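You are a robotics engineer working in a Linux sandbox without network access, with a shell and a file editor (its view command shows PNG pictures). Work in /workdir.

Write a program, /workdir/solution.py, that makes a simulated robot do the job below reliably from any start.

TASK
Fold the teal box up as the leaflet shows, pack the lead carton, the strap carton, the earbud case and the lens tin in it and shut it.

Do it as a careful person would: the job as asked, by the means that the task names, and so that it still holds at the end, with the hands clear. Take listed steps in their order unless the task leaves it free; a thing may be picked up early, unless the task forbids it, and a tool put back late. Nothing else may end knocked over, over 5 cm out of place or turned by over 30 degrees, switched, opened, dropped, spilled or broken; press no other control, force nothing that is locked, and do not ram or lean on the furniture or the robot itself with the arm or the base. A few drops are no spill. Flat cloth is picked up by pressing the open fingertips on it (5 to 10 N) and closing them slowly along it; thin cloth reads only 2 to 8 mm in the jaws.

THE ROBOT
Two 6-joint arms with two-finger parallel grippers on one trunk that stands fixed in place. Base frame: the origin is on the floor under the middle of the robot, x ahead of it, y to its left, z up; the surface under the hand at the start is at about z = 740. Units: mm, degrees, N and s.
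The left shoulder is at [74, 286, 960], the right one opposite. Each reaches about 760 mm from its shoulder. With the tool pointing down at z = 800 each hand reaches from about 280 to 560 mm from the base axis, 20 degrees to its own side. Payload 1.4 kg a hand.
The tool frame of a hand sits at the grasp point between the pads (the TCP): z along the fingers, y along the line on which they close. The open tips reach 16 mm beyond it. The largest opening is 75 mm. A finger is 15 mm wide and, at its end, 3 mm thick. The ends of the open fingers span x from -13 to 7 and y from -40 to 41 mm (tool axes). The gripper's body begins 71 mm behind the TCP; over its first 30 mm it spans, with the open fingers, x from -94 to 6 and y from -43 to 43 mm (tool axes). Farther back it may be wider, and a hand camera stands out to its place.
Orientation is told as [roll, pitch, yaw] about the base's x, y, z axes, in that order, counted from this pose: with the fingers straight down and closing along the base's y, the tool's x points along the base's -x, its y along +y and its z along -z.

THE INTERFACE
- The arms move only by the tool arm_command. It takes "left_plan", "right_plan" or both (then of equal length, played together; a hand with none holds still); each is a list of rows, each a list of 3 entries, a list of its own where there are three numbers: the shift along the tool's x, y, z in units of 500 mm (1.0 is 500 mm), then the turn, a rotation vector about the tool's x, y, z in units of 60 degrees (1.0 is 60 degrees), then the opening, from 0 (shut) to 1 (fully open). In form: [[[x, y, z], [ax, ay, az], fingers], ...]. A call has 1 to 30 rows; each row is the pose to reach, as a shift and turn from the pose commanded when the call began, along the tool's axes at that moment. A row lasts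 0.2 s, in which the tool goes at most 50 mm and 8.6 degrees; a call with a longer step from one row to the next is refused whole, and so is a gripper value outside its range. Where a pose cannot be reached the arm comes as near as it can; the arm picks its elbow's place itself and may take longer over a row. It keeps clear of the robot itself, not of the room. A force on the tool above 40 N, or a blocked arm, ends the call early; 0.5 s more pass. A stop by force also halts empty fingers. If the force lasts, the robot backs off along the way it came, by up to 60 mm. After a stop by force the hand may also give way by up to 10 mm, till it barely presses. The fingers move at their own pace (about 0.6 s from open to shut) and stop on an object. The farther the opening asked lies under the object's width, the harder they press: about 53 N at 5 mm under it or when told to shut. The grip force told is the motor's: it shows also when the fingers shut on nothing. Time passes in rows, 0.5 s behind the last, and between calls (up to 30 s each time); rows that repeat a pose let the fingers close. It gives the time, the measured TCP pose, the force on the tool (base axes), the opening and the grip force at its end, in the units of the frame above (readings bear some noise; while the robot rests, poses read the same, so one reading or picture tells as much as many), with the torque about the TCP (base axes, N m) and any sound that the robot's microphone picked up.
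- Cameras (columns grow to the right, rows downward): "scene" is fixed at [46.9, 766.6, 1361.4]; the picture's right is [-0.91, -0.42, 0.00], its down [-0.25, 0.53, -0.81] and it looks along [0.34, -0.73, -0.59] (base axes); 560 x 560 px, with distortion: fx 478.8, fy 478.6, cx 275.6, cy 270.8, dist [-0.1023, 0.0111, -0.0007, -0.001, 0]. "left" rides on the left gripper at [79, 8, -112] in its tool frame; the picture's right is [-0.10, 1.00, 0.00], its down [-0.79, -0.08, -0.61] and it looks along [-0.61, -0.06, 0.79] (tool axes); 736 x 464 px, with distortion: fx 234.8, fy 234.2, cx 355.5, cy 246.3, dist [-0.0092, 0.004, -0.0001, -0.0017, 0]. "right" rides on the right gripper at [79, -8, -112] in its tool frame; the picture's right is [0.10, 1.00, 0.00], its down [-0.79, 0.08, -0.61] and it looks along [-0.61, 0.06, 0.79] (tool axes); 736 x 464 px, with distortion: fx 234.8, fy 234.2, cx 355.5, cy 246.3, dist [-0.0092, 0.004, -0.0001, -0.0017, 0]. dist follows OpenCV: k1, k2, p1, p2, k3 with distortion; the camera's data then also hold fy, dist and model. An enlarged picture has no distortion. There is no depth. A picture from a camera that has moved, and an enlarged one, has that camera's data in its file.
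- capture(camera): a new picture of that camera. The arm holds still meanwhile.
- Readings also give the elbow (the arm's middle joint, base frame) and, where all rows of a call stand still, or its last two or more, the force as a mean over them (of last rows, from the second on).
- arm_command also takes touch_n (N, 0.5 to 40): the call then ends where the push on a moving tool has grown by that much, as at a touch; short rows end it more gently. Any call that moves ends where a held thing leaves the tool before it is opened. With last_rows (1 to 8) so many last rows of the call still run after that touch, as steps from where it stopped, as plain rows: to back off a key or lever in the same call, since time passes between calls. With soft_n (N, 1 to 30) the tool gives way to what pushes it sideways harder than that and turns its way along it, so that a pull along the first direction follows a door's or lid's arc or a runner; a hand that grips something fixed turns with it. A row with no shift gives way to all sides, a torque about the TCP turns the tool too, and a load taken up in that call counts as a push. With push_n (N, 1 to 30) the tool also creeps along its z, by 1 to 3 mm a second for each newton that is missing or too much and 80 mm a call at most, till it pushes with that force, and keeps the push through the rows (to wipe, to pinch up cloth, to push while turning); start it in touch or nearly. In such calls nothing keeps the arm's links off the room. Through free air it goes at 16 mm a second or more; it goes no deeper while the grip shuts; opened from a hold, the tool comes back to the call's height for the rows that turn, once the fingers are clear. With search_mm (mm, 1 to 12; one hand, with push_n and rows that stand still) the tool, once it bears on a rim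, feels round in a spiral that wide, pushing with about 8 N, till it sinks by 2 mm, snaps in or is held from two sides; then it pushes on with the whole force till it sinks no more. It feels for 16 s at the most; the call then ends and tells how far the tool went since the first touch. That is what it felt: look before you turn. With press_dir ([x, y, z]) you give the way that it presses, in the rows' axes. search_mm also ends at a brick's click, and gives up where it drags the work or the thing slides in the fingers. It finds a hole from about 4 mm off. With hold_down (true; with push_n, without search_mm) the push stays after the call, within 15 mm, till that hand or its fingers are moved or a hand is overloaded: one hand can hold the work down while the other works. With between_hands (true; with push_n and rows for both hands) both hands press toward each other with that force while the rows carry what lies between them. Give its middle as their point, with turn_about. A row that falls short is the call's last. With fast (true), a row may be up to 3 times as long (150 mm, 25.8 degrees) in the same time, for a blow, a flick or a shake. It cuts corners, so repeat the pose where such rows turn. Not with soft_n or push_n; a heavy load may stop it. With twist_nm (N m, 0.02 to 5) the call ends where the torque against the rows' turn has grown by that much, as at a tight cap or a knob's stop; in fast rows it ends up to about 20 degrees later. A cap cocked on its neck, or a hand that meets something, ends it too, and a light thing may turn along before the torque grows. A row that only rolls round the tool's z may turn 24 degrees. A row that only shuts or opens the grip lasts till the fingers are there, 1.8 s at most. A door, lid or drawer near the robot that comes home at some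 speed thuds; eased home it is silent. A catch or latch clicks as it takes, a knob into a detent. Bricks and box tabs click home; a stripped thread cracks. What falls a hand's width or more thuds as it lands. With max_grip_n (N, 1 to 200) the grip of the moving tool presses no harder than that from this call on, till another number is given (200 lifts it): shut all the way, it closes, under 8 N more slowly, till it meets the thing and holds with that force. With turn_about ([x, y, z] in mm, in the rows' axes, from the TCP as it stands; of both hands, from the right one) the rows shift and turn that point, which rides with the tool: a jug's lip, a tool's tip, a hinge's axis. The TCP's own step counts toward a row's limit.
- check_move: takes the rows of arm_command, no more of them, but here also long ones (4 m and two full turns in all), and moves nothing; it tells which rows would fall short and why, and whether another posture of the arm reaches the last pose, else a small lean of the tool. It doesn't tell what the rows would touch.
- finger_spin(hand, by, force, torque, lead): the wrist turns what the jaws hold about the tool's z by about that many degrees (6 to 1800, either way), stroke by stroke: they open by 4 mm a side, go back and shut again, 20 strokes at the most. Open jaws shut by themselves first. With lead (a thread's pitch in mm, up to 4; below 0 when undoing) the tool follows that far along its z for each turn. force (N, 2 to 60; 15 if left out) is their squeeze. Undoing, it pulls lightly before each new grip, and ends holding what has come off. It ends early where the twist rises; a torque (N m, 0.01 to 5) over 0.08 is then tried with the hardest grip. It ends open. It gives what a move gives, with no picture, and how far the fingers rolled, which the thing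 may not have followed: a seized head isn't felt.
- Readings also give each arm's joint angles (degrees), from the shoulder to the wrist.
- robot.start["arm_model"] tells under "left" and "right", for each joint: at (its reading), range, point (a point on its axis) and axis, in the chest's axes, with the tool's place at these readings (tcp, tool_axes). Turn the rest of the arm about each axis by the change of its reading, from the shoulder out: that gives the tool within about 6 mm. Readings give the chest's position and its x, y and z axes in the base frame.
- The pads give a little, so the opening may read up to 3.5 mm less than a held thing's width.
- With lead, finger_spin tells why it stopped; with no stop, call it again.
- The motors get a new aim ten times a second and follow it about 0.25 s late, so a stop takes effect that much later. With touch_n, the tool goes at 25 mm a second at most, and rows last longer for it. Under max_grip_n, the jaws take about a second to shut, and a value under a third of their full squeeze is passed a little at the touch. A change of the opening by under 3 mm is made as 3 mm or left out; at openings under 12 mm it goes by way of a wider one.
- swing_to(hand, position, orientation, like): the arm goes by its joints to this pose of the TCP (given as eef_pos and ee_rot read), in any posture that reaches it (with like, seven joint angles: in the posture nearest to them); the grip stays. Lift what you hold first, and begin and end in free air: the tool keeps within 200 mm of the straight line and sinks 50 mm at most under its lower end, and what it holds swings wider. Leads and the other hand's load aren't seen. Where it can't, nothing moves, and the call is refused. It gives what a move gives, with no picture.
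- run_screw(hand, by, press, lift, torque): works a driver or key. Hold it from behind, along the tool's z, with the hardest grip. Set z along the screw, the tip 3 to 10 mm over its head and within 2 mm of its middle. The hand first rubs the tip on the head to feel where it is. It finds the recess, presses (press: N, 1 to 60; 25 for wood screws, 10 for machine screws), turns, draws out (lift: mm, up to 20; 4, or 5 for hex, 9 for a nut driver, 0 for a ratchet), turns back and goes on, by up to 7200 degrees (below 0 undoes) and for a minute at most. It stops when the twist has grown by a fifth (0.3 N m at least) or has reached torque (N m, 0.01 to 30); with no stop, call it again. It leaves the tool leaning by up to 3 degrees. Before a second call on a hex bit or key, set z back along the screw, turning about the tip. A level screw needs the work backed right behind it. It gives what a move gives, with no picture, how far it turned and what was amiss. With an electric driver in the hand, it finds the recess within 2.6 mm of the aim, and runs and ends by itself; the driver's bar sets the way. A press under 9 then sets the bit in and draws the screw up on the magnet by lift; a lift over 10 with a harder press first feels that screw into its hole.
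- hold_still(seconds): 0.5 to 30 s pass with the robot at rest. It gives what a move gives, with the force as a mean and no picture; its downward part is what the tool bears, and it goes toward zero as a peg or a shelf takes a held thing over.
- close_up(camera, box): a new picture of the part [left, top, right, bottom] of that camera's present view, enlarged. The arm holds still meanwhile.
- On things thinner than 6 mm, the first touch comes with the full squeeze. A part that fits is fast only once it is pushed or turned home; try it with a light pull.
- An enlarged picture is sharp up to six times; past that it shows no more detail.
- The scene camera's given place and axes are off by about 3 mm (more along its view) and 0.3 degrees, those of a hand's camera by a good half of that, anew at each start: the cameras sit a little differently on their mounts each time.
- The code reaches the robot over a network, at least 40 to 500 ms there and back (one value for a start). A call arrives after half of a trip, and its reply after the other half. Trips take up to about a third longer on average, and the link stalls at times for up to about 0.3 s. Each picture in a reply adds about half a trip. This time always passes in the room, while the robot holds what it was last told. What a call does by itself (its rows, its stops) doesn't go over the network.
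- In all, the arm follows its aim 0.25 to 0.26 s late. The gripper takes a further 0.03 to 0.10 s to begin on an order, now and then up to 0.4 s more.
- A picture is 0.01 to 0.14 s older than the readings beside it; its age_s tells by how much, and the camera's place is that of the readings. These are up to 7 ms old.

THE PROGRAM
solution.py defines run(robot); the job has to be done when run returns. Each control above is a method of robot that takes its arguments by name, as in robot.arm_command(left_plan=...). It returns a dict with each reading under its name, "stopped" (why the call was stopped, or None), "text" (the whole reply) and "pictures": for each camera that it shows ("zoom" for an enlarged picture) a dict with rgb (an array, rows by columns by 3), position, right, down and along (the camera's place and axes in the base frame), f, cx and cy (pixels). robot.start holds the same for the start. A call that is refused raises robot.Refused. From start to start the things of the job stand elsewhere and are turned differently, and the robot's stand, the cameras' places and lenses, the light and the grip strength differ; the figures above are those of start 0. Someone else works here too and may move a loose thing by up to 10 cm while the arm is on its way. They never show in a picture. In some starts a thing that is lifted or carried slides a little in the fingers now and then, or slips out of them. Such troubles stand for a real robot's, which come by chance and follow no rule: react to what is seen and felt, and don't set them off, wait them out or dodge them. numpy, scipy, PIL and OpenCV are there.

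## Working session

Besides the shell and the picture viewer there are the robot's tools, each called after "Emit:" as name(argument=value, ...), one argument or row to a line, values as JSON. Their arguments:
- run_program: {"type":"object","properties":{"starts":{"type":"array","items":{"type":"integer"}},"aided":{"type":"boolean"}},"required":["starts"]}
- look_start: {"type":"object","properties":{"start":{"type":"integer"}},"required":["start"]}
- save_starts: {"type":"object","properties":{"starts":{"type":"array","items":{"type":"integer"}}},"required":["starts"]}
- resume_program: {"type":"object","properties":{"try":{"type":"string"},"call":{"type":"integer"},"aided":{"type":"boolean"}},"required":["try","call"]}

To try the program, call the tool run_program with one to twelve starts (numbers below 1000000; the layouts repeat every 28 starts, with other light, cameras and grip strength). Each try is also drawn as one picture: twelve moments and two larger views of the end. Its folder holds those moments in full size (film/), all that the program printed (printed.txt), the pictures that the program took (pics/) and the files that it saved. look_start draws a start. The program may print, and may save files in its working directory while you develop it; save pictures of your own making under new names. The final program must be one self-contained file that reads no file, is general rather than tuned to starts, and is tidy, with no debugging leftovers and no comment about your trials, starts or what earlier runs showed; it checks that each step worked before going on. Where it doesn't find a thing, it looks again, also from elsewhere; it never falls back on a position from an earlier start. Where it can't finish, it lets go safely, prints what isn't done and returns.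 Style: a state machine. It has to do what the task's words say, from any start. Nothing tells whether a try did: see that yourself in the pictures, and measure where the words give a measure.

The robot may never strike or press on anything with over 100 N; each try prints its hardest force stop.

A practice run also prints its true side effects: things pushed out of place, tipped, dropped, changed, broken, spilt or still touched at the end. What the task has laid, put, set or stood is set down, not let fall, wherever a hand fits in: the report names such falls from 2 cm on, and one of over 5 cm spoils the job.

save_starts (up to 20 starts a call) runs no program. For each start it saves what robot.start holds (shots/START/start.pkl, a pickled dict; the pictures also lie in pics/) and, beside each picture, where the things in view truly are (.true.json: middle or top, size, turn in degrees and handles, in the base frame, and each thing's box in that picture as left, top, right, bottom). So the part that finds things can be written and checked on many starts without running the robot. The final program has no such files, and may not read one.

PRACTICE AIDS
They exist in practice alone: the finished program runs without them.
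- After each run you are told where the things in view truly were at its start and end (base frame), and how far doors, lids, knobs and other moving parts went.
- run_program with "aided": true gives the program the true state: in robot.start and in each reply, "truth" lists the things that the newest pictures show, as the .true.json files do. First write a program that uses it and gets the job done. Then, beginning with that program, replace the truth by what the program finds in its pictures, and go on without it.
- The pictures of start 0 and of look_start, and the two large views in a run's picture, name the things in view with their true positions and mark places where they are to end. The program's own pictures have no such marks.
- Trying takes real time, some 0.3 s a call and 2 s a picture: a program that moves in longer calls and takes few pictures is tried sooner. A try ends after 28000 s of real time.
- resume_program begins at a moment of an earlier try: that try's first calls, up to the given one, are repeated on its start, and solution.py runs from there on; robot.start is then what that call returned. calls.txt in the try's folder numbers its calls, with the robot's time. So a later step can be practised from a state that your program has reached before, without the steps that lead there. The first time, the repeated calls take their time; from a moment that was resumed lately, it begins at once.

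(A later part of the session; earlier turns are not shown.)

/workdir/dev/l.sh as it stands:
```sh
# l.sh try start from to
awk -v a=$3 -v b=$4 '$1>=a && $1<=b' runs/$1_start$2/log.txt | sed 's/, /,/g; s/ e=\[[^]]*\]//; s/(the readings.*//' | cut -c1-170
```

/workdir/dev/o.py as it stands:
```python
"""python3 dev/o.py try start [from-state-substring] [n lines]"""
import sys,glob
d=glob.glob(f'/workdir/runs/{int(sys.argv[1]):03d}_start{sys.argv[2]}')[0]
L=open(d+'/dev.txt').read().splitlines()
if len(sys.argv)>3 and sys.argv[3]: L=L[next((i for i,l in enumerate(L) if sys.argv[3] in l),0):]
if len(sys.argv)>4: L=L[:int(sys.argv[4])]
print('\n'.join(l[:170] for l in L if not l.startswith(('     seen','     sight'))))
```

Emit:
run_program(
  starts=[1,2,3,5,7,8,9,14,16,17,23,25],
  aided=true,
)

```text
start 1: the program ran to its end; ended at 2149 s after 808 calls; force stops 0; side effects: none; picture: runs/118_start1/film.png
truly, at the start (base frame, mm): teal box middle [479.0, 168.0, 742.0], turned 34.0 degrees; lead carton middle [446.0, -254.0, 750.0], turned -37.0 degrees; teal box inside top [478.0, 170.0, 743.0], turned 34.0 degrees; strap carton middle [332.0, -99.0, 748.0], turned 152.0 degrees; earbud case middle [475.0, -332.0, 750.0], turned 178.0 degrees; lens tin middle [476.0, -134.0, 749.0], turned 157.0 degrees; teal box left back ear middle [319.0, 185.0, 742.0], turned to -0.0 degrees (shut 90.0, open 0.0); teal box left side middle [376.0, 100.0, 742.0], turned to -0.0 degrees (shut 90.0, open 0.0); teal box left lid wing middle [271.0, 275.0, 741.0], turned to 0.0 degrees (shut 90.0, open 0.0); teal box left front ear middle [434.0, 15.0, 742.0], turned to -0.0 degrees (shut 90.0, open 0.0); teal box back wall middle [421.0, 254.0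, 742.0], turned to -0.1 degrees (shut 90.0, open 0.0); teal box lid middle [366.0, 335.0, 741.0], turned to 0.1 degrees (shut 90.0, open 0.0); teal box front wall middle [536.0, 82.0, 742.0], turned to 0.0 degrees (shut 90.0, open 0.0); teal box wall top middle [553.0, 58.0, 742.0], turned to -0.0 degrees (shut 90.0, open 0.0); teal box inner wall middle [569.0, 33.0, 742.0], turned to 0.0 degrees (shut 90.0, open 0.0); yellow lead middle [387.0, -485.0, 742.0]
truly, at the end (base frame, mm): teal box middle [415.0, -61.0, 741.0], turned 0.0 degrees
truly, parts that move: teal box left back ear turns from 90 (shut) to 0 (open) degrees: -0 at the start, -29.6 to 148.7 on the way, 89.5 at the end; teal box left side turns from 90 (shut) to 0 (open) degrees: -0 at the start, -0 to 148.9 on the way, 89.8 at the end; teal box left lid wing turns from 90 (shut) to 0 (open) degrees: 0 at the start, 0 to 151.7 on the way, 88.8 at the end; teal box left front ear turns from 90 (shut) to 0 (open) degrees: -0 at the start, -29.3 to 149.3 on the way, 89.6 at the end; teal box back wall turns from 90 (shut) to 0 (open) degrees: -0.1 at the start, -2.5 to 90.5 on the way, 87.7 at the end; teal box lid turns from 90 (shut) to 0 (open) degrees: 0.1 at the start, -0.6 to 94.9 on the way, 94.9 at the end; teal box front wall turns from 90 (shut) to 0 (open) degrees: 0 at the start, -2.1 to 90.6 on the way, 89.5 at the end; teal box wall top turns from 90 (shut) to 0 (open) degrees: -0 at the start, -0.2 to 87.9 on the way, 85.3 at the end
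Trouble in 'shut the lid': the right hand does not see the box as expected.
The box is folded, packed and shut.

start 2: the program ran to its end; ended at 2112 s after 821 calls; force stops 0; side effects: none; picture: runs/118_start2/film.png
truly, at the start (base frame, mm): teal box middle [443.0, 135.0, 741.0], turned 21.0 degrees; lead carton middle [640.0, -77.0, 750.0], turned 171.0 degrees; teal box inside top [442.0, 136.0, 743.0], turned 21.0 degrees; strap carton middle [488.0, -340.0, 748.0], turned 154.0 degrees; earbud case middle [401.0, -159.0, 750.0], turned -165.0 degrees; lens tin middle [538.0, -107.0, 749.0], turned 85.0 degrees; teal box left side middle [328.0, 90.0, 741.0], turned to 0.0 degrees (shut 90.0, open 0.0); teal box left back ear middle [291.0, 185.0, 741.0], turned to 0.0 degrees (shut 90.0, open 0.0); teal box left front ear middle [365.0, -6.0, 741.0], turned to -0.0 degrees (shut 90.0, open 0.0); yellow lead middle [437.0, -485.0, 742.0]; teal box inner wall middle [502.0, -17.0, 741.0], turned to -0.0 degrees (shut 90.0, open 0.0); teal box left lid wing middle [264.0, 284.0, 741.0], turned to 0.0 degrees (shut 90.0, open 0.0); teal box back wall middle [405.0, 231.0, 741.0], turned to -0.0 degrees (shut 90.0, open 0.0); teal box front wall middle [480.0, 39.0, 741.0], turned to -0.0 degrees (shut 90.0, open 0.0); teal box wall top middle [491.0, 11.0, 741.0], turned to -0.0 degrees (shut 90.0, open 0.0); small yellow plug middle [557.0, -461.0, 744.0], turned -90.0 degrees
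truly, at the end (base frame, mm): teal box middle [436.0, -42.0, 741.0], turned -1.0 degrees; lead carton middle [475.0, -70.0, 753.0], turned 178.0 degrees; teal box inside top [436.0, -40.0, 743.0], turned -1.0 degrees; strap carton middle [396.0, -72.0, 751.0], turned 179.0 degrees; earbud case middle [394.0, -14.0, 753.0], turned -179.0 degrees; lens tin middle [479.0, -10.0, 752.0], turned -81.0 degrees
truly, parts that move: teal box left side turns from 90 (shut) to 0 (open) degrees: 0 at the start, 0 to 150.5 on the way, 89.8 at the end; teal box left back ear turns from 90 (shut) to 0 (open) degrees: 0 at the start, -35.8 to 148.4 on the way, 89.5 at the end; teal box left front ear turns from 90 (shut) to 0 (open) degrees: -0 at the start, -35.4 to 148.9 on the way, 89.6 at the end; teal box inner wall turns from 90 (shut) to 0 (open) degrees: -0 at the start, -0 to 130 on the way, 93.8 at the end; teal box left lid wing turns from 90 (shut) to 0 (open) degrees: 0 at the start, 0 to 150.8 on the way, 88.6 at the end; teal box back wall turns from 90 (shut) to 0 (open) degrees: -0 at the start, -1.2 to 90.5 on the way, 87.8 at the end; teal box front wall turns from 90 (shut) to 0 (open) degrees: -0 at the start, -1.1 to 90.6 on the way, 89.5 at the end; teal box wall top turns from 90 (shut) to 0 (open) degrees: -0 at the start, -0.2 to 87.7 on the way, 85.4 at the end
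Trouble in 'fold the front wall': the right hand has not got the card between its pads.
Trouble in 'lock the front wall': the inner wall has not come in over the ears.
The box is folded, packed and shut.

start 3: the program ran to its end; ended at 2281 s after 859 calls; force stops 0; side effects: none; picture: runs/118_start3/film.png
truly, at the start (base frame, mm): teal box middle [432.0, 239.0, 741.0], turned 16.0 degrees; lead carton middle [380.0, -137.0, 750.0], turned -63.0 degrees; teal box inside top [431.0, 240.0, 743.0], turned 16.0 degrees; strap carton middle [336.0, -39.0, 748.0], turned 165.0 degrees; earbud case middle [280.0, 82.0, 750.0], turned 9.0 degrees; lens tin middle [660.0, -38.0, 749.0], turned -95.0 degrees; teal box left side middle [313.0, 205.0, 741.0], turned to 0.0 degrees (shut 90.0, open 0.0); teal box left back ear middle [285.0, 304.0, 741.0], turned to 0.0 degrees (shut 90.0, open 0.0); teal box left front ear middle [341.0, 107.0, 741.0], turned to -0.0 degrees (shut 90.0, open 0.0); teal box back wall middle [403.0, 338.0, 741.0], turned to -0.0 degrees (shut 90.0, open 0.0); teal box front wall middle [460.0, 140.0, 741.0], turned to -0.0 degrees (shut 90.0, open 0.0); teal box left lid wing middle [268.0, 405.0, 741.0], turned to 0.0 degrees (shut 90.0, open 0.0); teal box wall top middle [468.0, 111.0, 741.0], turned to -0.0 degrees (shut 90.0, open 0.0); teal box lid middle [377.0, 432.0, 741.0], turned to 0.0 degrees (shut 90.0, open 0.0); teal box inner wall middle [476.0, 83.0, 741.0], turned to -0.0 degrees (shut 90.0, open 0.0); teal box right side middle [550.0, 273.0, 741.0], turned to 0.0 degrees (shut 90.0, open 0.0)
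truly, at the end (base frame, mm): teal box middle [427.0, -42.0, 741.0], turned -1.0 degrees; lead carton middle [465.0, -68.0, 753.0], turned 0.0 degrees; teal box inside top [427.0, -40.0, 743.0], turned -1.0 degrees; strap carton middle [381.0, -69.0, 751.0], turned 180.0 degrees; earbud case middle [383.0, -13.0, 753.0], turned -1.0 degrees; lens tin middle [474.0, -6.0, 752.0], turned 48.0 degrees
truly, parts that move: teal box left side turns from 90 (shut) to 0 (open) degrees: 0 at the start, 0 to 153.7 on the way, 89.8 at the end; teal box left back ear turns from 90 (shut) to 0 (open) degrees: 0 at the start, -46.6 to 150.4 on the way, 89.5 at the end; teal box left front ear turns from 90 (shut) to 0 (open) degrees: -0 at the start, -46.3 to 149 on the way, 89.6 at the end; teal box back wall turns from 90 (shut) to 0 (open) degrees: -0 at the start, -3.8 to 90.5 on the way, 87.7 at the end; teal box front wall turns from 90 (shut) to 0 (open) degrees: -0 at the start, -1.7 to 90.6 on the way, 89.5 at the end; teal box left lid wing turns from 90 (shut) to 0 (open) degrees: 0 at the start, 0 to 151 on the way, 88.8 at the end; teal box wall top turns from 90 (shut) to 0 (open) degrees: -0 at the start, -0.2 to 88.5 on the way, 86 at the end; teal box lid turns from 90 (shut) to 0 (open) degrees: 0 at the start, -0.8 to 94.8 on the way, 94.8 at the end
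Trouble in 'lock the front wall': the inner wall has not come in over the ears.
The box is folded, packed and shut.

start 5: the program ran to its end; ended at 2594 s after 859 calls; force stops 1, the hardest at 40 N; side effects: none; picture: runs/118_start5/film.png
truly, at the start (base frame, mm): teal box middle [412.0, 183.0, 742.0], turned -2.0 degrees; lead carton middle [335.0, -237.0, 750.0], turned 164.0 degrees; teal box inside top [412.0, 184.0, 743.0], turned -2.0 degrees; strap carton middle [438.0, -128.0, 748.0], turned 73.0 degrees; earbud case middle [516.0, -91.0, 750.0], turned -104.0 degrees; lens tin middle [583.0, -99.0, 749.0], turned 95.0 degrees; teal box left front ear middle [286.0, 83.0, 742.0], turned to -0.0 degrees (shut 90.0, open 0.0); teal box left side middle [288.0, 186.0, 742.0], turned to -0.0 degrees (shut 90.0, open 0.0); teal box front wall middle [409.0, 79.0, 742.0], turned to 0.0 degrees (shut 90.0, open 0.0); teal box wall top middle [408.0, 49.0, 742.0], turned to -0.0 degrees (shut 90.0, open 0.0); teal box inner wall middle [407.0, 20.0, 742.0], turned to 0.0 degrees (shut 90.0, open 0.0); teal box left back ear middle [291.0, 288.0, 742.0], turned to -0.0 degrees (shut 90.0, open 0.0); teal box back wall middle [414.0, 286.0, 742.0], turned to -0.1 degrees (shut 90.0, open 0.0); teal box right front ear middle [532.0, 77.0, 742.0], turned to -0.0 degrees (shut 90.0, open 0.0); teal box right side middle [535.0, 179.0, 742.0], turned to -0.0 degrees (shut 90.0, open 0.0); yellow lead middle [387.0, -385.0, 742.0]
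truly, at the end (base frame, mm): teal box middle [421.0, -45.0, 741.0], turned -1.0 degrees; lead carton middle [464.0, -72.0, 753.0], turned -180.0 degrees; teal box inside top [421.0, -43.0, 743.0], turned -1.0 degrees; strap carton middle [378.0, -74.0, 751.0], turned -1.0 degrees; earbud case middle [378.0, -17.0, 753.0], turned 179.0 degrees; lens tin middle [467.0, -11.0, 752.0], turned -174.0 degrees
truly, parts that move: teal box left front ear turns from 90 (shut) to 0 (open) degrees: -0 at the start, -49 to 149.4 on the way, 89.6 at the end; teal box left side turns from 90 (shut) to 0 (open) degrees: -0 at the start, -0 to 154.5 on the way, 89.7 at the end; teal box front wall turns from 90 (shut) to 0 (open) degrees: 0 at the start, -1.9 to 90.7 on the way, 89.5 at the end; teal box wall top turns from 90 (shut) to 0 (open) degrees: -0 at the start, -0.8 to 88.5 on the way, 84.9 at the end; teal box inner wall turns from 90 (shut) to 0 (open) degrees: 0 at the start, -0.1 to 129 on the way, 94.3 at the end; teal box left back ear turns from 90 (shut) to 0 (open) degrees: -0 at the start, -49.3 to 149.7 on the way, 89.5 at the end; teal box back wall turns from 90 (shut) to 0 (open) degrees: -0.1 at the start, -4.1 to 90.5 on the way, 87.7 at the end; teal box right front ear turns from 90 (shut) to 0 (open) degrees: -0 at the start, -46.3 to 131.4 on the way, 89.6 at the end
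Trouble in 'fold the near side wall': a move ended early: stopped in row 18 (left hand): the force on the tool passed its limit at 40 N (the readings 
Trouble in 'lock the front wall': the inner wall has not come in over the ears.
Trouble in 'pack the things': the lead carton is no longer where it was.
The box is folded, packed and shut.

start 7: the program ran to its end; ended at 1673 s after 700 calls; force stops 0; side effects: none; picture: runs/118_start7/film.png
truly, at the start (base frame, mm): teal box middle [505.0, 202.0, 742.0], turned -168.0 degrees; lead carton middle [400.0, -324.0, 750.0], turned 105.0 degrees; teal box inside top [505.0, 200.0, 743.0], turned -168.0 degrees; strap carton middle [344.0, -96.0, 748.0], turned 17.0 degrees; earbud case middle [523.0, -173.0, 750.0], turned 165.0 degrees; lens tin middle [412.0, -215.0, 749.0], turned 24.0 degrees; yellow lead middle [387.0, -485.0, 742.0]; teal box right back ear middle [405.0, 77.0, 742.0], turned to -0.0 degrees (shut 90.0, open 0.0); teal box right side middle [384.0, 177.0, 742.0], turned to -0.0 degrees (shut 90.0, open 0.0); teal box right lid wing middle [436.0, -21.0, 741.0], turned to -0.0 degrees (shut 90.0, open 0.0); teal box right front ear middle [364.0, 278.0, 742.0], turned to -0.0 degrees (shut 90.0, open 0.0); large yellow plug middle [508.0, -509.0, 744.0], turned -90.0 degrees; small red plug middle [507.0, -571.0, 744.0], turned -90.0 degrees; teal box back wall middle [526.0, 101.0, 742.0], turned to -0.1 degrees (shut 90.0, open 0.0); small yellow plug middle [507.0, -461.0, 744.0], turned -90.0 degrees; teal box lid middle [545.0, 5.0, 741.0], turned to 0.1 degrees (shut 90.0, open 0.0)
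truly, at the end (base frame, mm): teal box middle [394.0, 39.0, 742.0], turned -13.0 degrees; lead carton middle [400.0, -324.0, 750.0], turned 105.0 degrees; teal box inside top [394.0, 41.0, 743.0], turned -13.0 degrees; strap carton middle [311.0, -233.0, 748.0], turned 2.0 degrees; earbud case middle [388.0, -230.0, 750.0], turned -178.0 degrees; lens tin middle [316.0, -297.0, 749.0], turned 115.0 degrees
truly, parts that move: teal box right back ear turns from 90 (shut) to 0 (open) degrees: -0 at the start, -21.9 to 143.9 on the way, 84.3 at the end; teal box right side turns from 90 (shut) to 0 (open) degrees: -0 at the start, -0 to 145.9 on the way, 85.6 at the end; teal box right lid wing turns from 90 (shut) to 0 (open) degrees: -0 at the start, -0 to 0.2 on the way, 0.2 at the end; teal box right front ear turns from 90 (shut) to 0 (open) degrees: -0 at the start, -21.7 to 0.5 on the way, -6.2 at the end; teal box back wall turns from 90 (shut) to 0 (open) degrees: -0.1 at the start, -1.9 to 1.7 on the way, -0 at the end; teal box lid turns from 90 (shut) to 0 (open) degrees: 0.1 at the start, -0.2 to 0.2 on the way, 0 at the end; teal box front wall turns from 90 (shut) to 0 (open) degrees: 0 at the start, -2.1 to 1.7 on the way, 0.4 at the end; teal box wall top turns from 90 (shut) to 0 (open) degrees: -0 at the start, -0.2 to 0.4 on the way, -0 at the end
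Trouble in 'turn the near front ear in': the right hand has not got the card between its pads.
Trouble in 'turn the near front ear in': the right hand has not got the card between its pads.
Trouble in 'turn the near front ear in': the right hand has not got the card between its pads.
Trouble in 'turn the near front ear in': the right hand has not got the card between its pads.
Trouble in 'turn the near front ear in': the right hand has not got the card between its pads.
Trouble in 'turn the near front ear in': the right hand has not got the card between its pads.
Trouble in 'turn the near front ear in': the right hand has not got the card between its pads.
Not done: turn the near front ear in, turn the far front ear in, fold the front wall, lock the front wall, crease the back wall, raise the back wall,

start 8: the program ran to its end; ended at 2403 s after 944 calls; force stops 2, the hardest at 40 N; side effects: none; picture: runs/118_start8/film.png
truly, at the start (base frame, mm): teal box middle [489.0, 246.0, 741.0], turned 3.0 degrees; lead carton middle [560.0, -9.0, 750.0], turned -21.0 degrees; teal box inside top [489.0, 248.0, 743.0], turned 3.0 degrees; strap carton middle [444.0, -24.0, 748.0], turned 129.0 degrees; earbud case middle [376.0, -189.0, 750.0], turned -145.0 degrees; lens tin middle [471.0, -222.0, 749.0], turned 22.0 degrees; teal box left front ear middle [371.0, 137.0, 741.0], turned to -0.0 degrees (shut 90.0, open 0.0); teal box left side middle [366.0, 240.0, 741.0], turned to 0.0 degrees (shut 90.0, open 0.0); teal box front wall middle [494.0, 143.0, 741.0], turned to -0.0 degrees (shut 90.0, open 0.0); teal box wall top middle [496.0, 113.0, 741.0], turned to -0.0 degrees (shut 90.0, open 0.0); teal box inner wall middle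 [497.0, 84.0, 741.0], turned to -0.0 degrees (shut 90.0, open 0.0); teal box left back ear middle [361.0, 342.0, 741.0], turned to 0.0 degrees (shut 90.0, open 0.0); teal box back wall middle [484.0, 349.0, 741.0], turned to -0.0 degrees (shut 90.0, open 0.0); teal box right front ear middle [617.0, 150.0, 741.0], turned to -0.0 degrees (shut 90.0, open 0.0); teal box right side middle [612.0, 252.0, 741.0], turned to 0.0 degrees (shut 90.0, open 0.0); teal box left lid wing middle [366.0, 444.0, 741.0], turned to 0.0 degrees (shut 90.0, open 0.0)
truly, at the end (base frame, mm): teal box middle [420.0, -28.0, 741.0], turned 3.0 degrees; lead carton middle [459.0, -55.0, 753.0], turned 3.0 degrees; teal box inside top [420.0, -26.0, 743.0], turned 3.0 degrees; strap carton middle [384.0, -62.0, 751.0], turned 4.0 degrees; earbud case middle [373.0, -4.0, 753.0], turned -176.0 degrees; lens tin middle [461.0, 5.0, 752.0], turned 113.0 degrees
truly, parts that move: teal box left front ear turns from 90 (shut) to 0 (open) degrees: -0 at the start, -38.6 to 149.6 on the way, 89.6 at the end; teal box left side turns from 90 (shut) to 0 (open) degrees: 0 at the start, 0 to 151.4 on the way, 89.7 at the end; teal box front wall turns from 90 (shut) to 0 (open) degrees: -0 at the start, -1.2 to 90.6 on the way, 89.5 at the end; teal box wall top turns from 90 (shut) to 0 (open) degrees: -0 at the start, -0.2 to 87.7 on the way, 85.9 at the end; teal box inner wall turns from 90 (shut) to 0 (open) degrees: -0 at the start, -0.1 to 129.8 on the way, 93.3 at the end; teal box left back ear turns from 90 (shut) to 0 (open) degrees: 0 at the start, -39 to 147.9 on the way, 89.5 at the end; teal box back wall turns from 90 (shut) to 0 (open) degrees: -0 at the start, -2.1 to 90.5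 on the way, 87.7 at the end; teal box right front ear turns from 90 (shut) to 0 (open) degrees: -0 at the start, -34.3 to 135.6 on the way, 89.6 at the end
Trouble in 'fold the near side wall': the left hand has not got the card between its pads.
Trouble in 'fold the near side wall': a move ended early: stopped in row 15 (left hand): the force on the tool passed its limit at 40 N (the readings 
Trouble in 'fold the near side wall': a move ended early: stopped in row 7 (left hand): the force on the tool passed its limit at 40 N (the readings a
Trouble in 'fold the front wall': the right hand has not got the card between its pads.
Trouble in 'lock the front wall': the inner wall has not come in over the ears.
The box is folded, packed and shut.

start 9: the program ran to its end; ended at 2482 s after 985 calls; force stops 0; side effects: none; picture: runs/118_start9/film.png
truly, at the start (base frame, mm): teal box middle [458.0, 20.0, 742.0], turned 14.0 degrees; lead carton middle [567.0, -281.0, 750.0], turned 11.0 degrees; teal box inside top [458.0, 22.0, 743.0], turned 14.0 degrees; strap carton middle [431.0, -235.0, 748.0], turned -114.0 degrees; earbud case middle [673.0, -199.0, 750.0], turned 43.0 degrees; lens tin middle [368.0, -323.0, 749.0], turned -74.0 degrees; teal box left back ear middle [314.0, 90.0, 742.0], turned to -0.0 degrees (shut 90.0, open 0.0); teal box left side middle [339.0, -10.0, 742.0], turned to -0.0 degrees (shut 90.0, open 0.0); teal box left lid wing middle [300.0, 191.0, 741.0], turned to 0.0 degrees (shut 90.0, open 0.0); teal box left front ear middle [364.0, -109.0, 742.0], turned to -0.0 degrees (shut 90.0, open 0.0); teal box back wall middle [433.0, 120.0, 742.0], turned to -0.1 degrees (shut 90.0, open 0.0); teal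 box lid middle [410.0, 215.0, 741.0], turned to 0.1 degrees (shut 90.0, open 0.0); teal box inner wall middle [497.0, -138.0, 742.0], turned to 0.0 degrees (shut 90.0, open 0.0); teal box wall top middle [490.0, -109.0, 742.0], turned to -0.0 degrees (shut 90.0, open 0.0); teal box front wall middle [483.0, -80.0, 742.0], turned to 0.0 degrees (shut 90.0, open 0.0); teal box lid flap middle [387.0, 306.0, 741.0], turned to -0.0 degrees (shut 90.0, open 0.0)
truly, at the end (base frame, mm): teal box middle [411.0, -36.0, 741.0], turned -1.0 degrees; strap carton middle [365.0, -65.0, 751.0], turned 179.0 degrees; earbud case middle [373.0, -7.0, 753.0], turned -4.0 degrees
truly, parts that move: teal box left back ear turns from 90 (shut) to 0 (open) degrees: -0 at the start, -36.5 to 148.3 on the way, 89.5 at the end; teal box left side turns from 90 (shut) to 0 (open) degrees: -0 at the start, -0 to 150.7 on the way, 90.2 at the end; teal box left lid wing turns from 90 (shut) to 0 (open) degrees: 0 at the start, 0 to 151.4 on the way, 88.8 at the end; teal box left front ear turns from 90 (shut) to 0 (open) degrees: -0 at the start, -36.2 to 149.3 on the way, 89.6 at the end; teal box back wall turns from 90 (shut) to 0 (open) degrees: -0.1 at the start, -2 to 90.5 on the way, 87.7 at the end; teal box lid turns from 90 (shut) to 0 (open) degrees: 0.1 at the start, -3.2 to 94.9 on the way, 94.9 at the end; teal box inner wall turns from 90 (shut) to 0 (open) degrees: 0 at the start, 0 to 125.2 on the way, 93.2 at the end; teal box wall top turns from 90 (shut) to 0 (open) degrees: -0 at the start, -1.5 to 88.1 on the way, 86 at the end
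Trouble in 'lock the front wall': the inner wall has not come in over the ears.
Trouble in 'crease the back wall': the left hand has not got the card between its pads.
Trouble in 'pack the things': the earbud case is no longer where it was.
Trouble in 'shut the lid': the right hand does not see the box as expected.
Trouble in 'shut the lid': the right hand does not see the box as expected.
The box is folded, packed and shut.

start 14: the program ran to its end; ended at 2369 s after 917 calls; force stops 1, the hardest at 40 N; side effects: none; picture: runs/118_start14/film.png
truly, at the start (base frame, mm): teal box middle [552.0, 134.0, 741.0], turned 28.0 degrees; lead carton middle [452.0, -122.0, 750.0], turned 84.0 degrees; teal box inside top [551.0, 135.0, 743.0], turned 28.0 degrees; strap carton middle [648.0, -208.0, 748.0], turned 71.0 degrees; earbud case middle [765.0, -116.0, 750.0], turned 33.0 degrees; lens tin middle [535.0, -136.0, 749.0], turned 38.0 degrees; teal box left back ear middle [395.0, 165.0, 741.0], turned to 0.0 degrees (shut 90.0, open 0.0); teal box left side middle [444.0, 75.0, 741.0], turned to 0.0 degrees (shut 90.0, open 0.0); teal box left lid wing middle [356.0, 260.0, 741.0], turned to 0.0 degrees (shut 90.0, open 0.0); teal box left front ear middle [493.0, -15.0, 741.0], turned to -0.0 degrees (shut 90.0, open 0.0); teal box back wall middle [503.0, 225.0, 741.0], turned to -0.0 degrees (shut 90.0, open 0.0); teal box lid middle [456.0, 311.0, 741.0], turned to -0.0 degrees (shut 90.0, open 0.0); teal box front wall middle [601.0, 43.0, 741.0], turned to -0.0 degrees (shut 90.0, open 0.0); teal box wall top middle [616.0, 17.0, 741.0], turned to -0.0 degrees (shut 90.0, open 0.0); teal box lid flap middle [412.0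, 393.0, 741.0], turned to 0.0 degrees (shut 90.0, open 0.0); teal box inner wall middle [630.0, -9.0, 741.0], turned to -0.0 degrees (shut 90.0, open 0.0)
truly, at the end (base frame, mm): teal box middle [437.0, -20.0, 741.0], turned 1.0 degrees; lead carton middle [482.0, -42.0, 753.0], turned 1.0 degrees; teal box inside top [437.0, -18.0, 743.0], turned 1.0 degrees; earbud case middle [399.0, 11.0, 753.0], turned 0.0 degrees; lens tin middle [480.0, 19.0, 752.0], turned -144.0 degrees
truly, parts that move: teal box left back ear turns from 90 (shut) to 0 (open) degrees: 0 at the start, -47.1 to 150.3 on the way, 89.5 at the end; teal box left side turns from 90 (shut) to 0 (open) degrees: 0 at the start, 0 to 153.8 on the way, 89.8 at the end; teal box left lid wing turns from 90 (shut) to 0 (open) degrees: 0 at the start, 0 to 151.1 on the way, 88.6 at the end; teal box left front ear turns from 90 (shut) to 0 (open) degrees: -0 at the start, -46.9 to 149.8 on the way, 89.6 at the end; teal box back wall turns from 90 (shut) to 0 (open) degrees: -0 at the start, -2.3 to 90.5 on the way, 87.7 at the end; teal box lid turns from 90 (shut) to 0 (open) degrees: -0 at the start, -0.2 to 94.9 on the way, 94.9 at the end; teal box front wall turns from 90 (shut) to 0 (open) degrees: -0 at the start, -1.5 to 90.5 on the way, 89.5 at the end; teal box wall top turns from 90 (shut) to 0 (open) degrees: -0 at the start, -0.2 to 87.8 on the way, 85.9 at the end
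Trouble in 'turn the near front ear in': the right hand does not see the box as expected.
Trouble in 'turn the near front ear in': a move ended early: stopped in row 2 (left hand): the force on the tool passed its limit at 40 N (the reading
Trouble in 'pack the things': the earbud case is no longer where it was.
The box is folded, packed and shut.

start 16: the program ran to its end; ended at 2976 s after 1135 calls; force stops 0; side effects: none; picture: runs/118_start16/film.png
truly, at the start (base frame, mm): teal box middle [389.0, 210.0, 742.0], turned 11.0 degrees; lead carton middle [424.0, -203.0, 750.0], turned 160.0 degrees; teal box inside top [389.0, 212.0, 743.0], turned 11.0 degrees; strap carton middle [587.0, 56.0, 748.0], turned -97.0 degrees; earbud case middle [383.0, -83.0, 750.0], turned 99.0 degrees; lens tin middle [317.0, -201.0, 749.0], turned -45.0 degrees; teal box left side middle [268.0, 186.0, 742.0], turned to -0.0 degrees (shut 90.0, open 0.0); teal box left front ear middle [289.0, 85.0, 742.0], turned to -0.0 degrees (shut 90.0, open 0.0); teal box front wall middle [409.0, 109.0, 742.0], turned to 0.0 degrees (shut 90.0, open 0.0); teal box wall top middle [415.0, 79.0, 742.0], turned to -0.0 degrees (shut 90.0, open 0.0); teal box left back ear middle [248.0, 286.0, 742.0], turned to -0.0 degrees (shut 90.0, open 0.0); teal box inner wall middle [421.0, 50.0, 742.0], turned to 0.0 degrees (shut 90.0, open 0.0); teal box back wall middle [369.0, 311.0, 742.0], turned to -0.1 degrees (shut 90.0, open 0.0); teal box right side middle [510.0, 234.0, 742.0], turned to -0.0 degrees (shut 90.0, open 0.0); teal box right front ear middle [530.0, 133.0, 742.0], turned to -0.0 degrees (shut 90.0, open 0.0); teal box left lid wing middle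 [239.0, 388.0, 741.0], turned to 0.0 degrees (shut 90.0, open 0.0)
truly, at the end (base frame, mm): teal box middle [395.0, -50.0, 741.0], turned -1.0 degrees; lead carton middle [436.0, -78.0, 753.0], turned 178.0 degrees; teal box inside top [395.0, -48.0, 743.0], turned -1.0 degrees; strap carton middle [355.0, -78.0, 751.0], turned 179.0 degrees; earbud case middle [353.0, -21.0, 753.0], turned -3.0 degrees; lens tin middle [441.0, -18.0, 752.0], turned 119.0 degrees
truly, parts that move: teal box left side turns from 90 (shut) to 0 (open) degrees: -0 at the start, -0 to 153.3 on the way, 89.8 at the end; teal box left front ear turns from 90 (shut) to 0 (open) degrees: -0 at the start, -45.3 to 149.5 on the way, 89.6 at the end; teal box front wall turns from 90 (shut) to 0 (open) degrees: 0 at the start, -1.5 to 91.1 on the way, 89.5 at the end; teal box wall top turns from 90 (shut) to 0 (open) degrees: -0 at the start, -0.2 to 88.4 on the way, 86.2 at the end; teal box left back ear turns from 90 (shut) to 0 (open) degrees: -0 at the start, -45.6 to 148.9 on the way, 89.5 at the end; teal box inner wall turns from 90 (shut) to 0 (open) degrees: 0 at the start, -1.4 to 127.7 on the way, 93 at the end; teal box back wall turns from 90 (shut) to 0 (open) degrees: -0.1 at the start, -3.3 to 90.5 on the way, 87.7 at the end; teal box right side turns from 90 (shut) to 0 (open) degrees: -0 at the start, -0 to 150.5 on the way, 89.8 at the end
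Trouble in 'fold the near side wall': the things do not get out of the box's way.
Trouble in 'fold the front wall': the right hand has not got the card between its pads.
Trouble in 'lock the front wall': the inner wall has not come in over the ears.
Trouble in 'pack the things': the strap carton is no longer where it was.
The box is folded, packed and shut.

start 17: the program ran to its end; ended at 3073 s after 1123 calls; force stops 0; side effects: none; picture: runs/118_start17/film.png
truly, at the start (base frame, mm): teal box middle [465.0, 149.0, 741.0], turned 31.0 degrees; lead carton middle [382.0, -224.0, 750.0], turned -108.0 degrees; teal box inside top [464.0, 151.0, 743.0], turned 31.0 degrees; strap carton middle [477.0, -112.0, 748.0], turned 139.0 degrees; earbud case middle [574.0, -110.0, 750.0], turned 10.0 degrees; lens tin middle [650.0, -168.0, 749.0], turned -102.0 degrees; teal box left back ear middle [307.0, 175.0, 741.0], turned to 0.0 degrees (shut 90.0, open 0.0); teal box left side middle [359.0, 86.0, 741.0], turned to 0.0 degrees (shut 90.0, open 0.0); teal box left lid wing middle [264.0, 268.0, 741.0], turned to 0.0 degrees (shut 90.0, open 0.0); teal box left front ear middle [411.0, -2.0, 741.0], turned to -0.0 degrees (shut 90.0, open 0.0); teal box back wall middle [412.0, 238.0, 741.0], turned to -0.0 degrees (shut 90.0, open 0.0); teal box lid middle [362.0, 322.0, 741.0], turned to -0.0 degrees (shut 90.0, open 0.0); teal box front wall middle [517.0, 60.0, 741.0], turned to -0.0 degrees (shut 90.0, open 0.0); teal box wall top middle [533.0, 35.0, 741.0], turned to -0.0 degrees (shut 90.0, open 0.0); teal box inner wall middle [548.0, 9.0, 741.0], turned to -0.0 degrees (shut 90.0, open 0.0); teal box right back ear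 middle [518.0, 300.0, 741.0], turned to 0.0 degrees (shut 90.0, open 0.0)
truly, at the end (base frame, mm): teal box middle [425.0, -33.0, 741.0], turned 4.0 degrees; lead carton middle [475.0, -57.0, 753.0], turned -175.0 degrees; strap carton middle [388.0, -68.0, 751.0], turned -175.0 degrees
truly, parts that move: teal box left back ear turns from 90 (shut) to 0 (open) degrees: 0 at the start, -31.8 to 149 on the way, 87.8 at the end; teal box left side turns from 90 (shut) to 0 (open) degrees: 0 at the start, 0 to 149.5 on the way, 89.1 at the end; teal box left lid wing turns from 90 (shut) to 0 (open) degrees: 0 at the start, 0 to 150.6 on the way, 87.1 at the end; teal box left front ear turns from 90 (shut) to 0 (open) degrees: -0 at the start, -31.5 to 149.3 on the way, 89.6 at the end; teal box back wall turns from 90 (shut) to 0 (open) degrees: -0 at the start, -2.1 to 90.5 on the way, 48.1 at the end; teal box lid turns from 90 (shut) to 0 (open) degrees: -0 at the start, -0.5 to 55 on the way, 29.7 at the end; teal box front wall turns from 90 (shut) to 0 (open) degrees: -0 at the start, -1.9 to 90.6 on the way, 89.5 at the end; teal box wall top turns from 90 (shut) to 0 (open) degrees: -0 at the start, -0.2 to 87.8 on the way, 86.3 at the end
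Trouble in 'turn the far front ear in': the right hand does not see the box as expected.
Trouble in 'shut the lid': the right hand does not see the box as expected.
Trouble in 'fold the near wing': a move ended early: stopped in row 21 (left hand): the held thing left the tool; the commanded pose is now the measur
Trouble in 'fold the near wing': the left hand has not got the card between its pads.
Trouble in 'shut the lid': the right hand does not see the box as expected.
Trouble in 'shut the lid': the right hand does not see the box as expected.
Trouble in 'shut the lid': the right hand does not see the box as expected.
Trouble in 'shut the lid': the right hand does not see the box as expected.
Trouble in 'shut the lid': the right hand does not see the box as expected.
Trouble in 'shut the lid': the right hand does not see the box as expected.
Trouble in 'shut the lid': the right hand does not see the box as expected.
Not done: shut the lid.

start 23: the program ran to its end; ended at 2705 s after 899 calls; force stops 0; side effects: none; picture: runs/118_start23/film.png
truly, at the start (base frame, mm): teal box middle [429.0, 115.0, 741.0], turned 12.0 degrees; lead carton middle [562.0, -315.0, 750.0], turned -177.0 degrees; teal box inside top [429.0, 117.0, 743.0], turned 12.0 degrees; strap carton middle [545.0, -232.0, 748.0], turned -99.0 degrees; earbud case middle [680.0, -118.0, 750.0], turned 106.0 degrees; lens tin middle [376.0, -247.0, 749.0], turned 146.0 degrees; teal box left side middle [308.0, 89.0, 741.0], turned to -0.0 degrees (shut 90.0, open 0.0); teal box left front ear middle [330.0, -11.0, 741.0], turned to -0.0 degrees (shut 90.0, open 0.0); yellow lead middle [437.0, -535.0, 742.0]; teal box left back ear middle [287.0, 189.0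, 741.0], turned to 0.0 degrees (shut 90.0, open 0.0); teal box front wall middle [451.0, 14.0, 741.0], turned to -0.0 degrees (shut 90.0, open 0.0); teal box wall top middle [457.0, -15.0, 741.0], turned to -0.0 degrees (shut 90.0, open 0.0); teal box inner wall middle [463.0, -44.0, 741.0], turned to -0.0 degrees (shut 90.0, open 0.0); teal box back wall middle [407.0, 216.0, 741.0], turned to -0.0 degrees (shut 90.0, open 0.0); teal box left lid wing middle [276.0, 291.0, 741.0], turned to 0.0 degrees (shut 90.0, open 0.0); large yellow plug middle [558.0, -559.0, 744.0], turned -90.0 degrees
truly, at the end (base frame, mm): teal box middle [609.0, -9.0, 741.0], turned 6.0 degrees; lead carton middle [562.0, -315.0, 750.0], turned -177.0 degrees; teal box inside top [609.0, -7.0, 743.0], turned 6.0 degrees; strap carton middle [337.0, -310.0, 748.0], turned 2.0 degrees; earbud case middle [721.0, -209.0, 750.0], turned 126.0 degrees; lens tin middle [376.0, -247.0, 749.0], turned 146.0 degrees
truly, parts that move: teal box left side turns from 90 (shut) to 0 (open) degrees: -0 at the start, -0 to 158.3 on the way, 88.6 at the end; teal box left front ear turns from 90 (shut) to 0 (open) degrees: -0 at the start, -61.2 to 149.5 on the way, 89.6 at the end; teal box left back ear turns from 90 (shut) to 0 (open) degrees: 0 at the start, -61.4 to 150.8 on the way, 87.4 at the end; teal box front wall turns from 90 (shut) to 0 (open) degrees: -0 at the start, -3.7 to 90.6 on the way, 89.6 at the end; teal box wall top turns from 90 (shut) to 0 (open) degrees: -0 at the start, -0.2 to 87.7 on the way, 76.5 at the end; teal box inner wall turns from 90 (shut) to 0 (open) degrees: -0 at the start, -0 to 129.2 on the way, 102.5 at the end; teal box back wall turns from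 90 (shut) to 0 (open) degrees: -0 at the start, -1.4 to 78.5 on the way, 27 at the end; teal box left lid wing turns from 90 (shut) to 0 (open) degrees: 0 at the start, -2.6 to 17.9 on the way, 6 at the end
Trouble in 'crease the back wall': the box does not come to its place.
Trouble in 'fold the near wing': the left hand has not got the card between its pads.
Trouble after 'fold the near wing': the box is not to be seen.
Trouble in 'fold the near wing': the right hand does not see the box as expected.
Trouble in 'fold the near wing': the right hand does not see the box as expected.
Trouble in 'raise the back wall': the right hand does not see the box as expected.
Trouble in 'fold the near wing': the right hand cannot reach [ 564. -107.  844.].
Trouble in 'fold the near wing': the right hand cannot reach [ 564. -107.  844.].
Trouble in 'fold the near wing': the right hand cannot reach [ 564. -107.  844.].
Trouble in 'fold the near wing': the right hand cannot reach [ 564. -108.  844.].
Trouble in 'fold the near wing': the right hand cannot reach [ 564. -108.  844.].
Not done: fold the near wing, fold the far wing, fold the flap, pack the things, shut the lid.

start 25: the program ran to its end; ended at 2711 s after 1083 calls; force stops 0; side effects: none; picture: runs/118_start25/film.png
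truly, at the start (base frame, mm): teal box middle [491.0, 51.0, 741.0], turned 2.0 degrees; lead carton middle [540.0, -238.0, 750.0], turned -154.0 degrees; teal box inside top [491.0, 53.0, 743.0], turned 2.0 degrees; strap carton middle [730.0, -163.0, 748.0], turned -172.0 degrees; earbud case middle [435.0, -252.0, 750.0], turned -78.0 degrees; lens tin middle [680.0, -246.0, 749.0], turned -39.0 degrees; teal box left side middle [368.0, 47.0, 741.0], turned to 0.0 degrees (shut 90.0, open 0.0); teal box left back ear middle [364.0, 150.0, 741.0], turned to 0.0 degrees (shut 90.0, open 0.0); teal box left front ear middle [371.0, -55.0, 741.0], turned to -0.0 degrees (shut 90.0, open 0.0); teal box left lid wing middle [372.0, 252.0, 741.0], turned to 0.0 degrees (shut 90.0, open 0.0); teal box inner wall middle [496.0, -112.0, 741.0], turned to -0.0 degrees (shut 90.0, open 0.0); teal box back wall middle [487.0, 154.0, 741.0], turned to -0.0 degrees (shut 90.0, open 0.0); teal box wall top middle [495.0, -82.0, 741.0], turned to -0.0 degrees (shut 90.0, open 0.0); teal box front wall middle [494.0, -52.0, 741.0], turned to -0.0 degrees (shut 90.0, open 0.0); teal box lid middle [484.0, 252.0, 741.0], turned to 0.0 degrees (shut 90.0, open 0.0); teal box right side middle [614.0, 55.0, 741.0], turned to 0.0 degrees (shut 90.0, open 0.0)
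truly, at the end (base frame, mm): teal box middle [435.0, 10.0, 741.0], turned 4.0 degrees; lead carton middle [480.0, -11.0, 753.0], turned -176.0 degrees; teal box inside top [434.0, 12.0, 743.0], turned 4.0 degrees; strap carton middle [396.0, -19.0, 751.0], turned -176.0 degrees; earbud case middle [393.0, 39.0, 753.0], turned -176.0 degrees
truly, parts that move: teal box left side turns from 90 (shut) to 0 (open) degrees: 0 at the start, 0 to 161.7 on the way, 89.8 at the end; teal box left back ear turns from 90 (shut) to 0 (open) degrees: 0 at the start, -75.2 to 150.1 on the way, 89.5 at the end; teal box left front ear turns from 90 (shut) to 0 (open) degrees: -0 at the start, -74.9 to 149.1 on the way, 89.6 at the end; teal box left lid wing turns from 90 (shut) to 0 (open) degrees: 0 at the start, 0 to 151.2 on the way, 88.3 at the end; teal box inner wall turns from 90 (shut) to 0 (open) degrees: -0 at the start, -1.3 to 129.5 on the way, 95.3 at the end; teal box back wall turns from 90 (shut) to 0 (open) degrees: -0 at the start, -6.7 to 90.8 on the way, 87.7 at the end; teal box wall top turns from 90 (shut) to 0 (open) degrees: -0 at the start, -0.2 to 88.1 on the way, 83.9 at the end; teal box front wall turns from 90 (shut) to 0 (open) degrees: -0 at the start, -4.7 to 90.6 on the way, 89.5 at the end
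Trouble in 'fold the front wall': the edge of the inner does not come up.
Trouble in 'lock the front wall': the inner wall has not come in over the ears.
Trouble in 'lock the front wall': the inner wall has not come in over the ears.
Trouble in 'pack the things': not all things are in the box.
The box is folded, packed and shut.
```

```bash
cd /workdir; python3 dev/o.py 118 7 "far back ear" 34; echo; python3 dev/o.py 118 23 "lock the" 52
```

```text
== turn the far back ear in [334] t=817
     right back ear -11.9 150.0 0.0
     twisted 2.4 -3.8
[371] S 0.86 [381 131] -7 err [-0.  2.] -2 RBE=86 | off 
[374] V 222 0.91 RBE=86/85 | off 
== turn the near front ear in [375] t=922
[394] S 0.90 [381  33] -15 err [0. 4.] -2  | off 
     left front ear -29.2 87.7 0.0
     twisted 2.1 0.8
     left front ear 51.3 150.0 0.0
     twisted 2.1 -0.0
[429] S 0.90 [382  33] -14 err [-0.  3.] -1 LFE=87 | off 
[432] V 377 0.97 LFE=0/88 | off 
== turn the near front ear in [433] t=1064
Trouble in 'turn the near front ear in': the right hand has not got the card between its pads.
[468] S 0.88 [382  33] -14 err [-0.  4.] -1 LFE=88 | off 
[471] V 371 0.97 LFE=0/88 | off 
== turn the near front ear in [472] t=1152
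Trouble in 'turn the near front ear in': the right hand has not got the card between its pads.
[507] S 0.89 [382  33] -14 err [-0.  4.] -1 LFE=88 | off 

== lock the front wall [384] t=1212
     pinched 8.1 0
     press 14 [-62.  -74.9  22.9] [-2.2 -0.7 21.6] 12.8 2
[416] S 0.76 [381  32] -7 err [-4. 12.] -2 front=88 inner=96 | off 
[419] V 272 0.90 front=90/90 inner=106/93 top=83/86 | off 
== crease the back wall [420] t=1332
[435] S 0.93 [405   2] -6 err [-4. 10.] -2 front=89 back=21 lid=-1 | off 
[438] V 307 0.89 front=89/90 back=22/23 lid=-0/0? top=83/84 | off 
== raise the back wall [439] t=1394
[463] S 0.77 [414 -40] 0 err [-4. 10.] -2 front=89 back=14 lid=7 | off 
[466] V 292 0.84 front=89/90 back=13/22 lid=9/-3? top=83/82 | off 
== crease the back wall [467] t=1484
[482] S 0.84 [410  -4] -7 err [-4.  8.] -2  | off 
[496] S 0.82 [404  -6] -7 err [-5.  8.] -1  | off 
[510] S 0.85 [404  -4] -8 err [-4.  8.] -2  | off 
Trouble in 'crease the back wall': the box does not come to its place.
[518] S 0.82 [404  -3] -8 err [-4.  9.] -2 front=89 back=17 lid=5 | off 
[521] V 291 0.85 front=89/90 back=17/24 lid=6/-3? top=83/82 | off 
== crease the back wall [522] t=1612
[537] S 0.91 [380  22] -7 err [-4.  8.] -1  | off 
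[551] S 0.93 [380  19] -7 err [-4.  8.] -1 front=89 back=29 lid=3 | off 
[554] V 300 0.86 front=89/90 back=28/33 lid=6/-3? top=83/80 | off 
== fold the near wing [555] t=1704
     left wing -2.1 82.6 0.0
     twisted 11.5 -18.9
Trouble in 'fold the near wing': the left hand has not got the card between its pads.
[589] V 91 0.29 front=62/90? back=20/29? lid=5/-0? LW=15/7? top=83/76? | off 
[593] V 80 0.24 front=64/90? back=19/29? lid=6/-0? LW=5/7? top=83/76? | off 
[593] S 0.24 [502 -58] 13 err [-37.  14.] -10 front=64 back=19 lid=6 LW=5 | off 
Trouble after 'fold the near wing': the box is not to be seen.
== fold the near wing [599] t=1837
[607] r 88 0.30  | true front=90 top=76 inner=103 back=29 LS=88 LFE=90 LBE=88 RS=89 RFE=90 RBE=85 [541 -60 741] 23.0 
Trouble in 'fold the near wing': the right hand does not see the box as expected.
[617] S 0.84 [537 -71] 22 err [-5. 10.] -1 front=90 back=26 lid=3 LW=9 | off 
[620] V 311 0.89 front=88/90 back=28/29 lid=2/-0? LW=11/7 top=83/76 | off top=-7
== fold the near wing [621] t=1901
     rake earbud case 0 [ 29. -90.   0.] [ 20.  -72.3   0. ]
     rake earbud case 0 [ 29. -90.   0.] [  5.9 -89.8   0. ]
```

```bash
cd /workdir && cat dev/fits.py | head -20; python3 dev/fits.py 118:7:432 118:7:429 118:23:466 118:23:438; grep -n "crease the back wall \[420" -A3 runs/118_start23/dev.txt | head -3; sh dev/l.sh 118 23 420 434
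```

```text
import sys,glob,cv2,numpy as np
ims=[]
for a in sys.argv[1:]:
    t,s,n=a.split(':'); im=cv2.imread(f'runs/{int(t):03d}_start{s}/fit_{int(n):03d}.jpg'); H=330
    im=cv2.resize(im,(int(im.shape[1]*H/im.shape[0]),H),interpolation=cv2.INTER_AREA); cv2.putText(im,a,(4,16),0,.55,(0,255,255),2); ims.append(im)
rows=[[]]
for im in ims:
    if sum(i.shape[1] for i in rows[-1])+im.shape[1]>1600: rows.append([])
    rows[-1].append(im)
rows=[np.hstack(r) for r in rows]; W=max(r.shape[1] for r in rows)
cv2.imwrite('tmp/a.png',np.vstack([np.pad(r,((0,0),(0,W-r.shape[1]),(0,0))) for r in rows]))
77:== crease the back wall [420] t=1332
78-     seen earb 0.98 lens 0.97 lead 0.97 stra 0.95 lens 0.79 earb 0.71
79-[435] S 0.93 [405   2] -6 err [-4. 10.] -2 front=89 back=21 lid=-1 | off 
420 r n=24 p=[258.6,-121.7,1579.0] r=[180.0,-42.9,-138.0] F=[-0.4,0.2,-2.6] g=0.0,38.8 q=[ 42 -16  60   0  90   0]  
422 l n=27 p=[355.8,-26.2,944.2] r=[-6.6,-22.9,-2.4] F=[-0.4,1.3,-0.2] g=40.0,0.1 q=[ 48  25  82  52 102  42]  
423 l n=2 p=[359.5,-31.3,916.9] r=[-6.2,-22.6,-2.2] F=[-0.5,-0.1,1.0] g=40.0,0.1 q=[ 48  28  85  47 102  43]  
425 l n=5 p=[380.2,-44.7,853.1] r=[-5.9,-21.9,-2.7] F=[-1.5,0.2,0.1] g=40.0,0.2 q=[ 47  37  85  38 101  42]  
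426 l n=3 p=[364.1,-27.9,783.1] r=[0.7,-15.1,-5.1] F=[-1.5,0.2,1.4] g=40.0,0.0 q=[ 47  46  85  38 101  41]  
427 l n=5 p=[375.9,-41.5,837.0] r=[-4.9,-20.1,-3.3] F=[0.8,-2.3,-1.0] g=8.8,49.7 q=[ 47  39  86  38 100  42]  
428 l n=20 p=[390.1,121.4,905.5] r=[-81.8,0.2,14.6] F=[0.6,0.3,2.0] g=8.7,49.5 q=[  1  30 137 -50  18  64]  
430 l n=16 p=[382.3,-51.3,855.3] r=[-7.7,-22.1,-2.2] F=[-1.9,4.4,0.2] g=8.8,49.7 q=[ 47  37  85  37 100  42]  
431 l n=8 p=[359.5,-36.7,918.7] r=[-6.9,-23.0,-2.0] F=[1.3,0.2,-1.7] g=39.8,0.1 q=[ 49  28  84  47 102  43]  
432 l n=3 p=[356.3,-32.5,946.5] r=[-7.2,-23.3,-1.8] F=[0.1,0.4,-0.9] g=39.8,0.1 q=[ 49  26  81  52 102  43]  
433 l n=26 p=[188.0,225.2,1605.1] r=[-179.5,-30.4,142.8] F=[-0.8,-0.9,1.4] g=39.8,0.1 q=[  4 -30  68 -12  74  29]  
```

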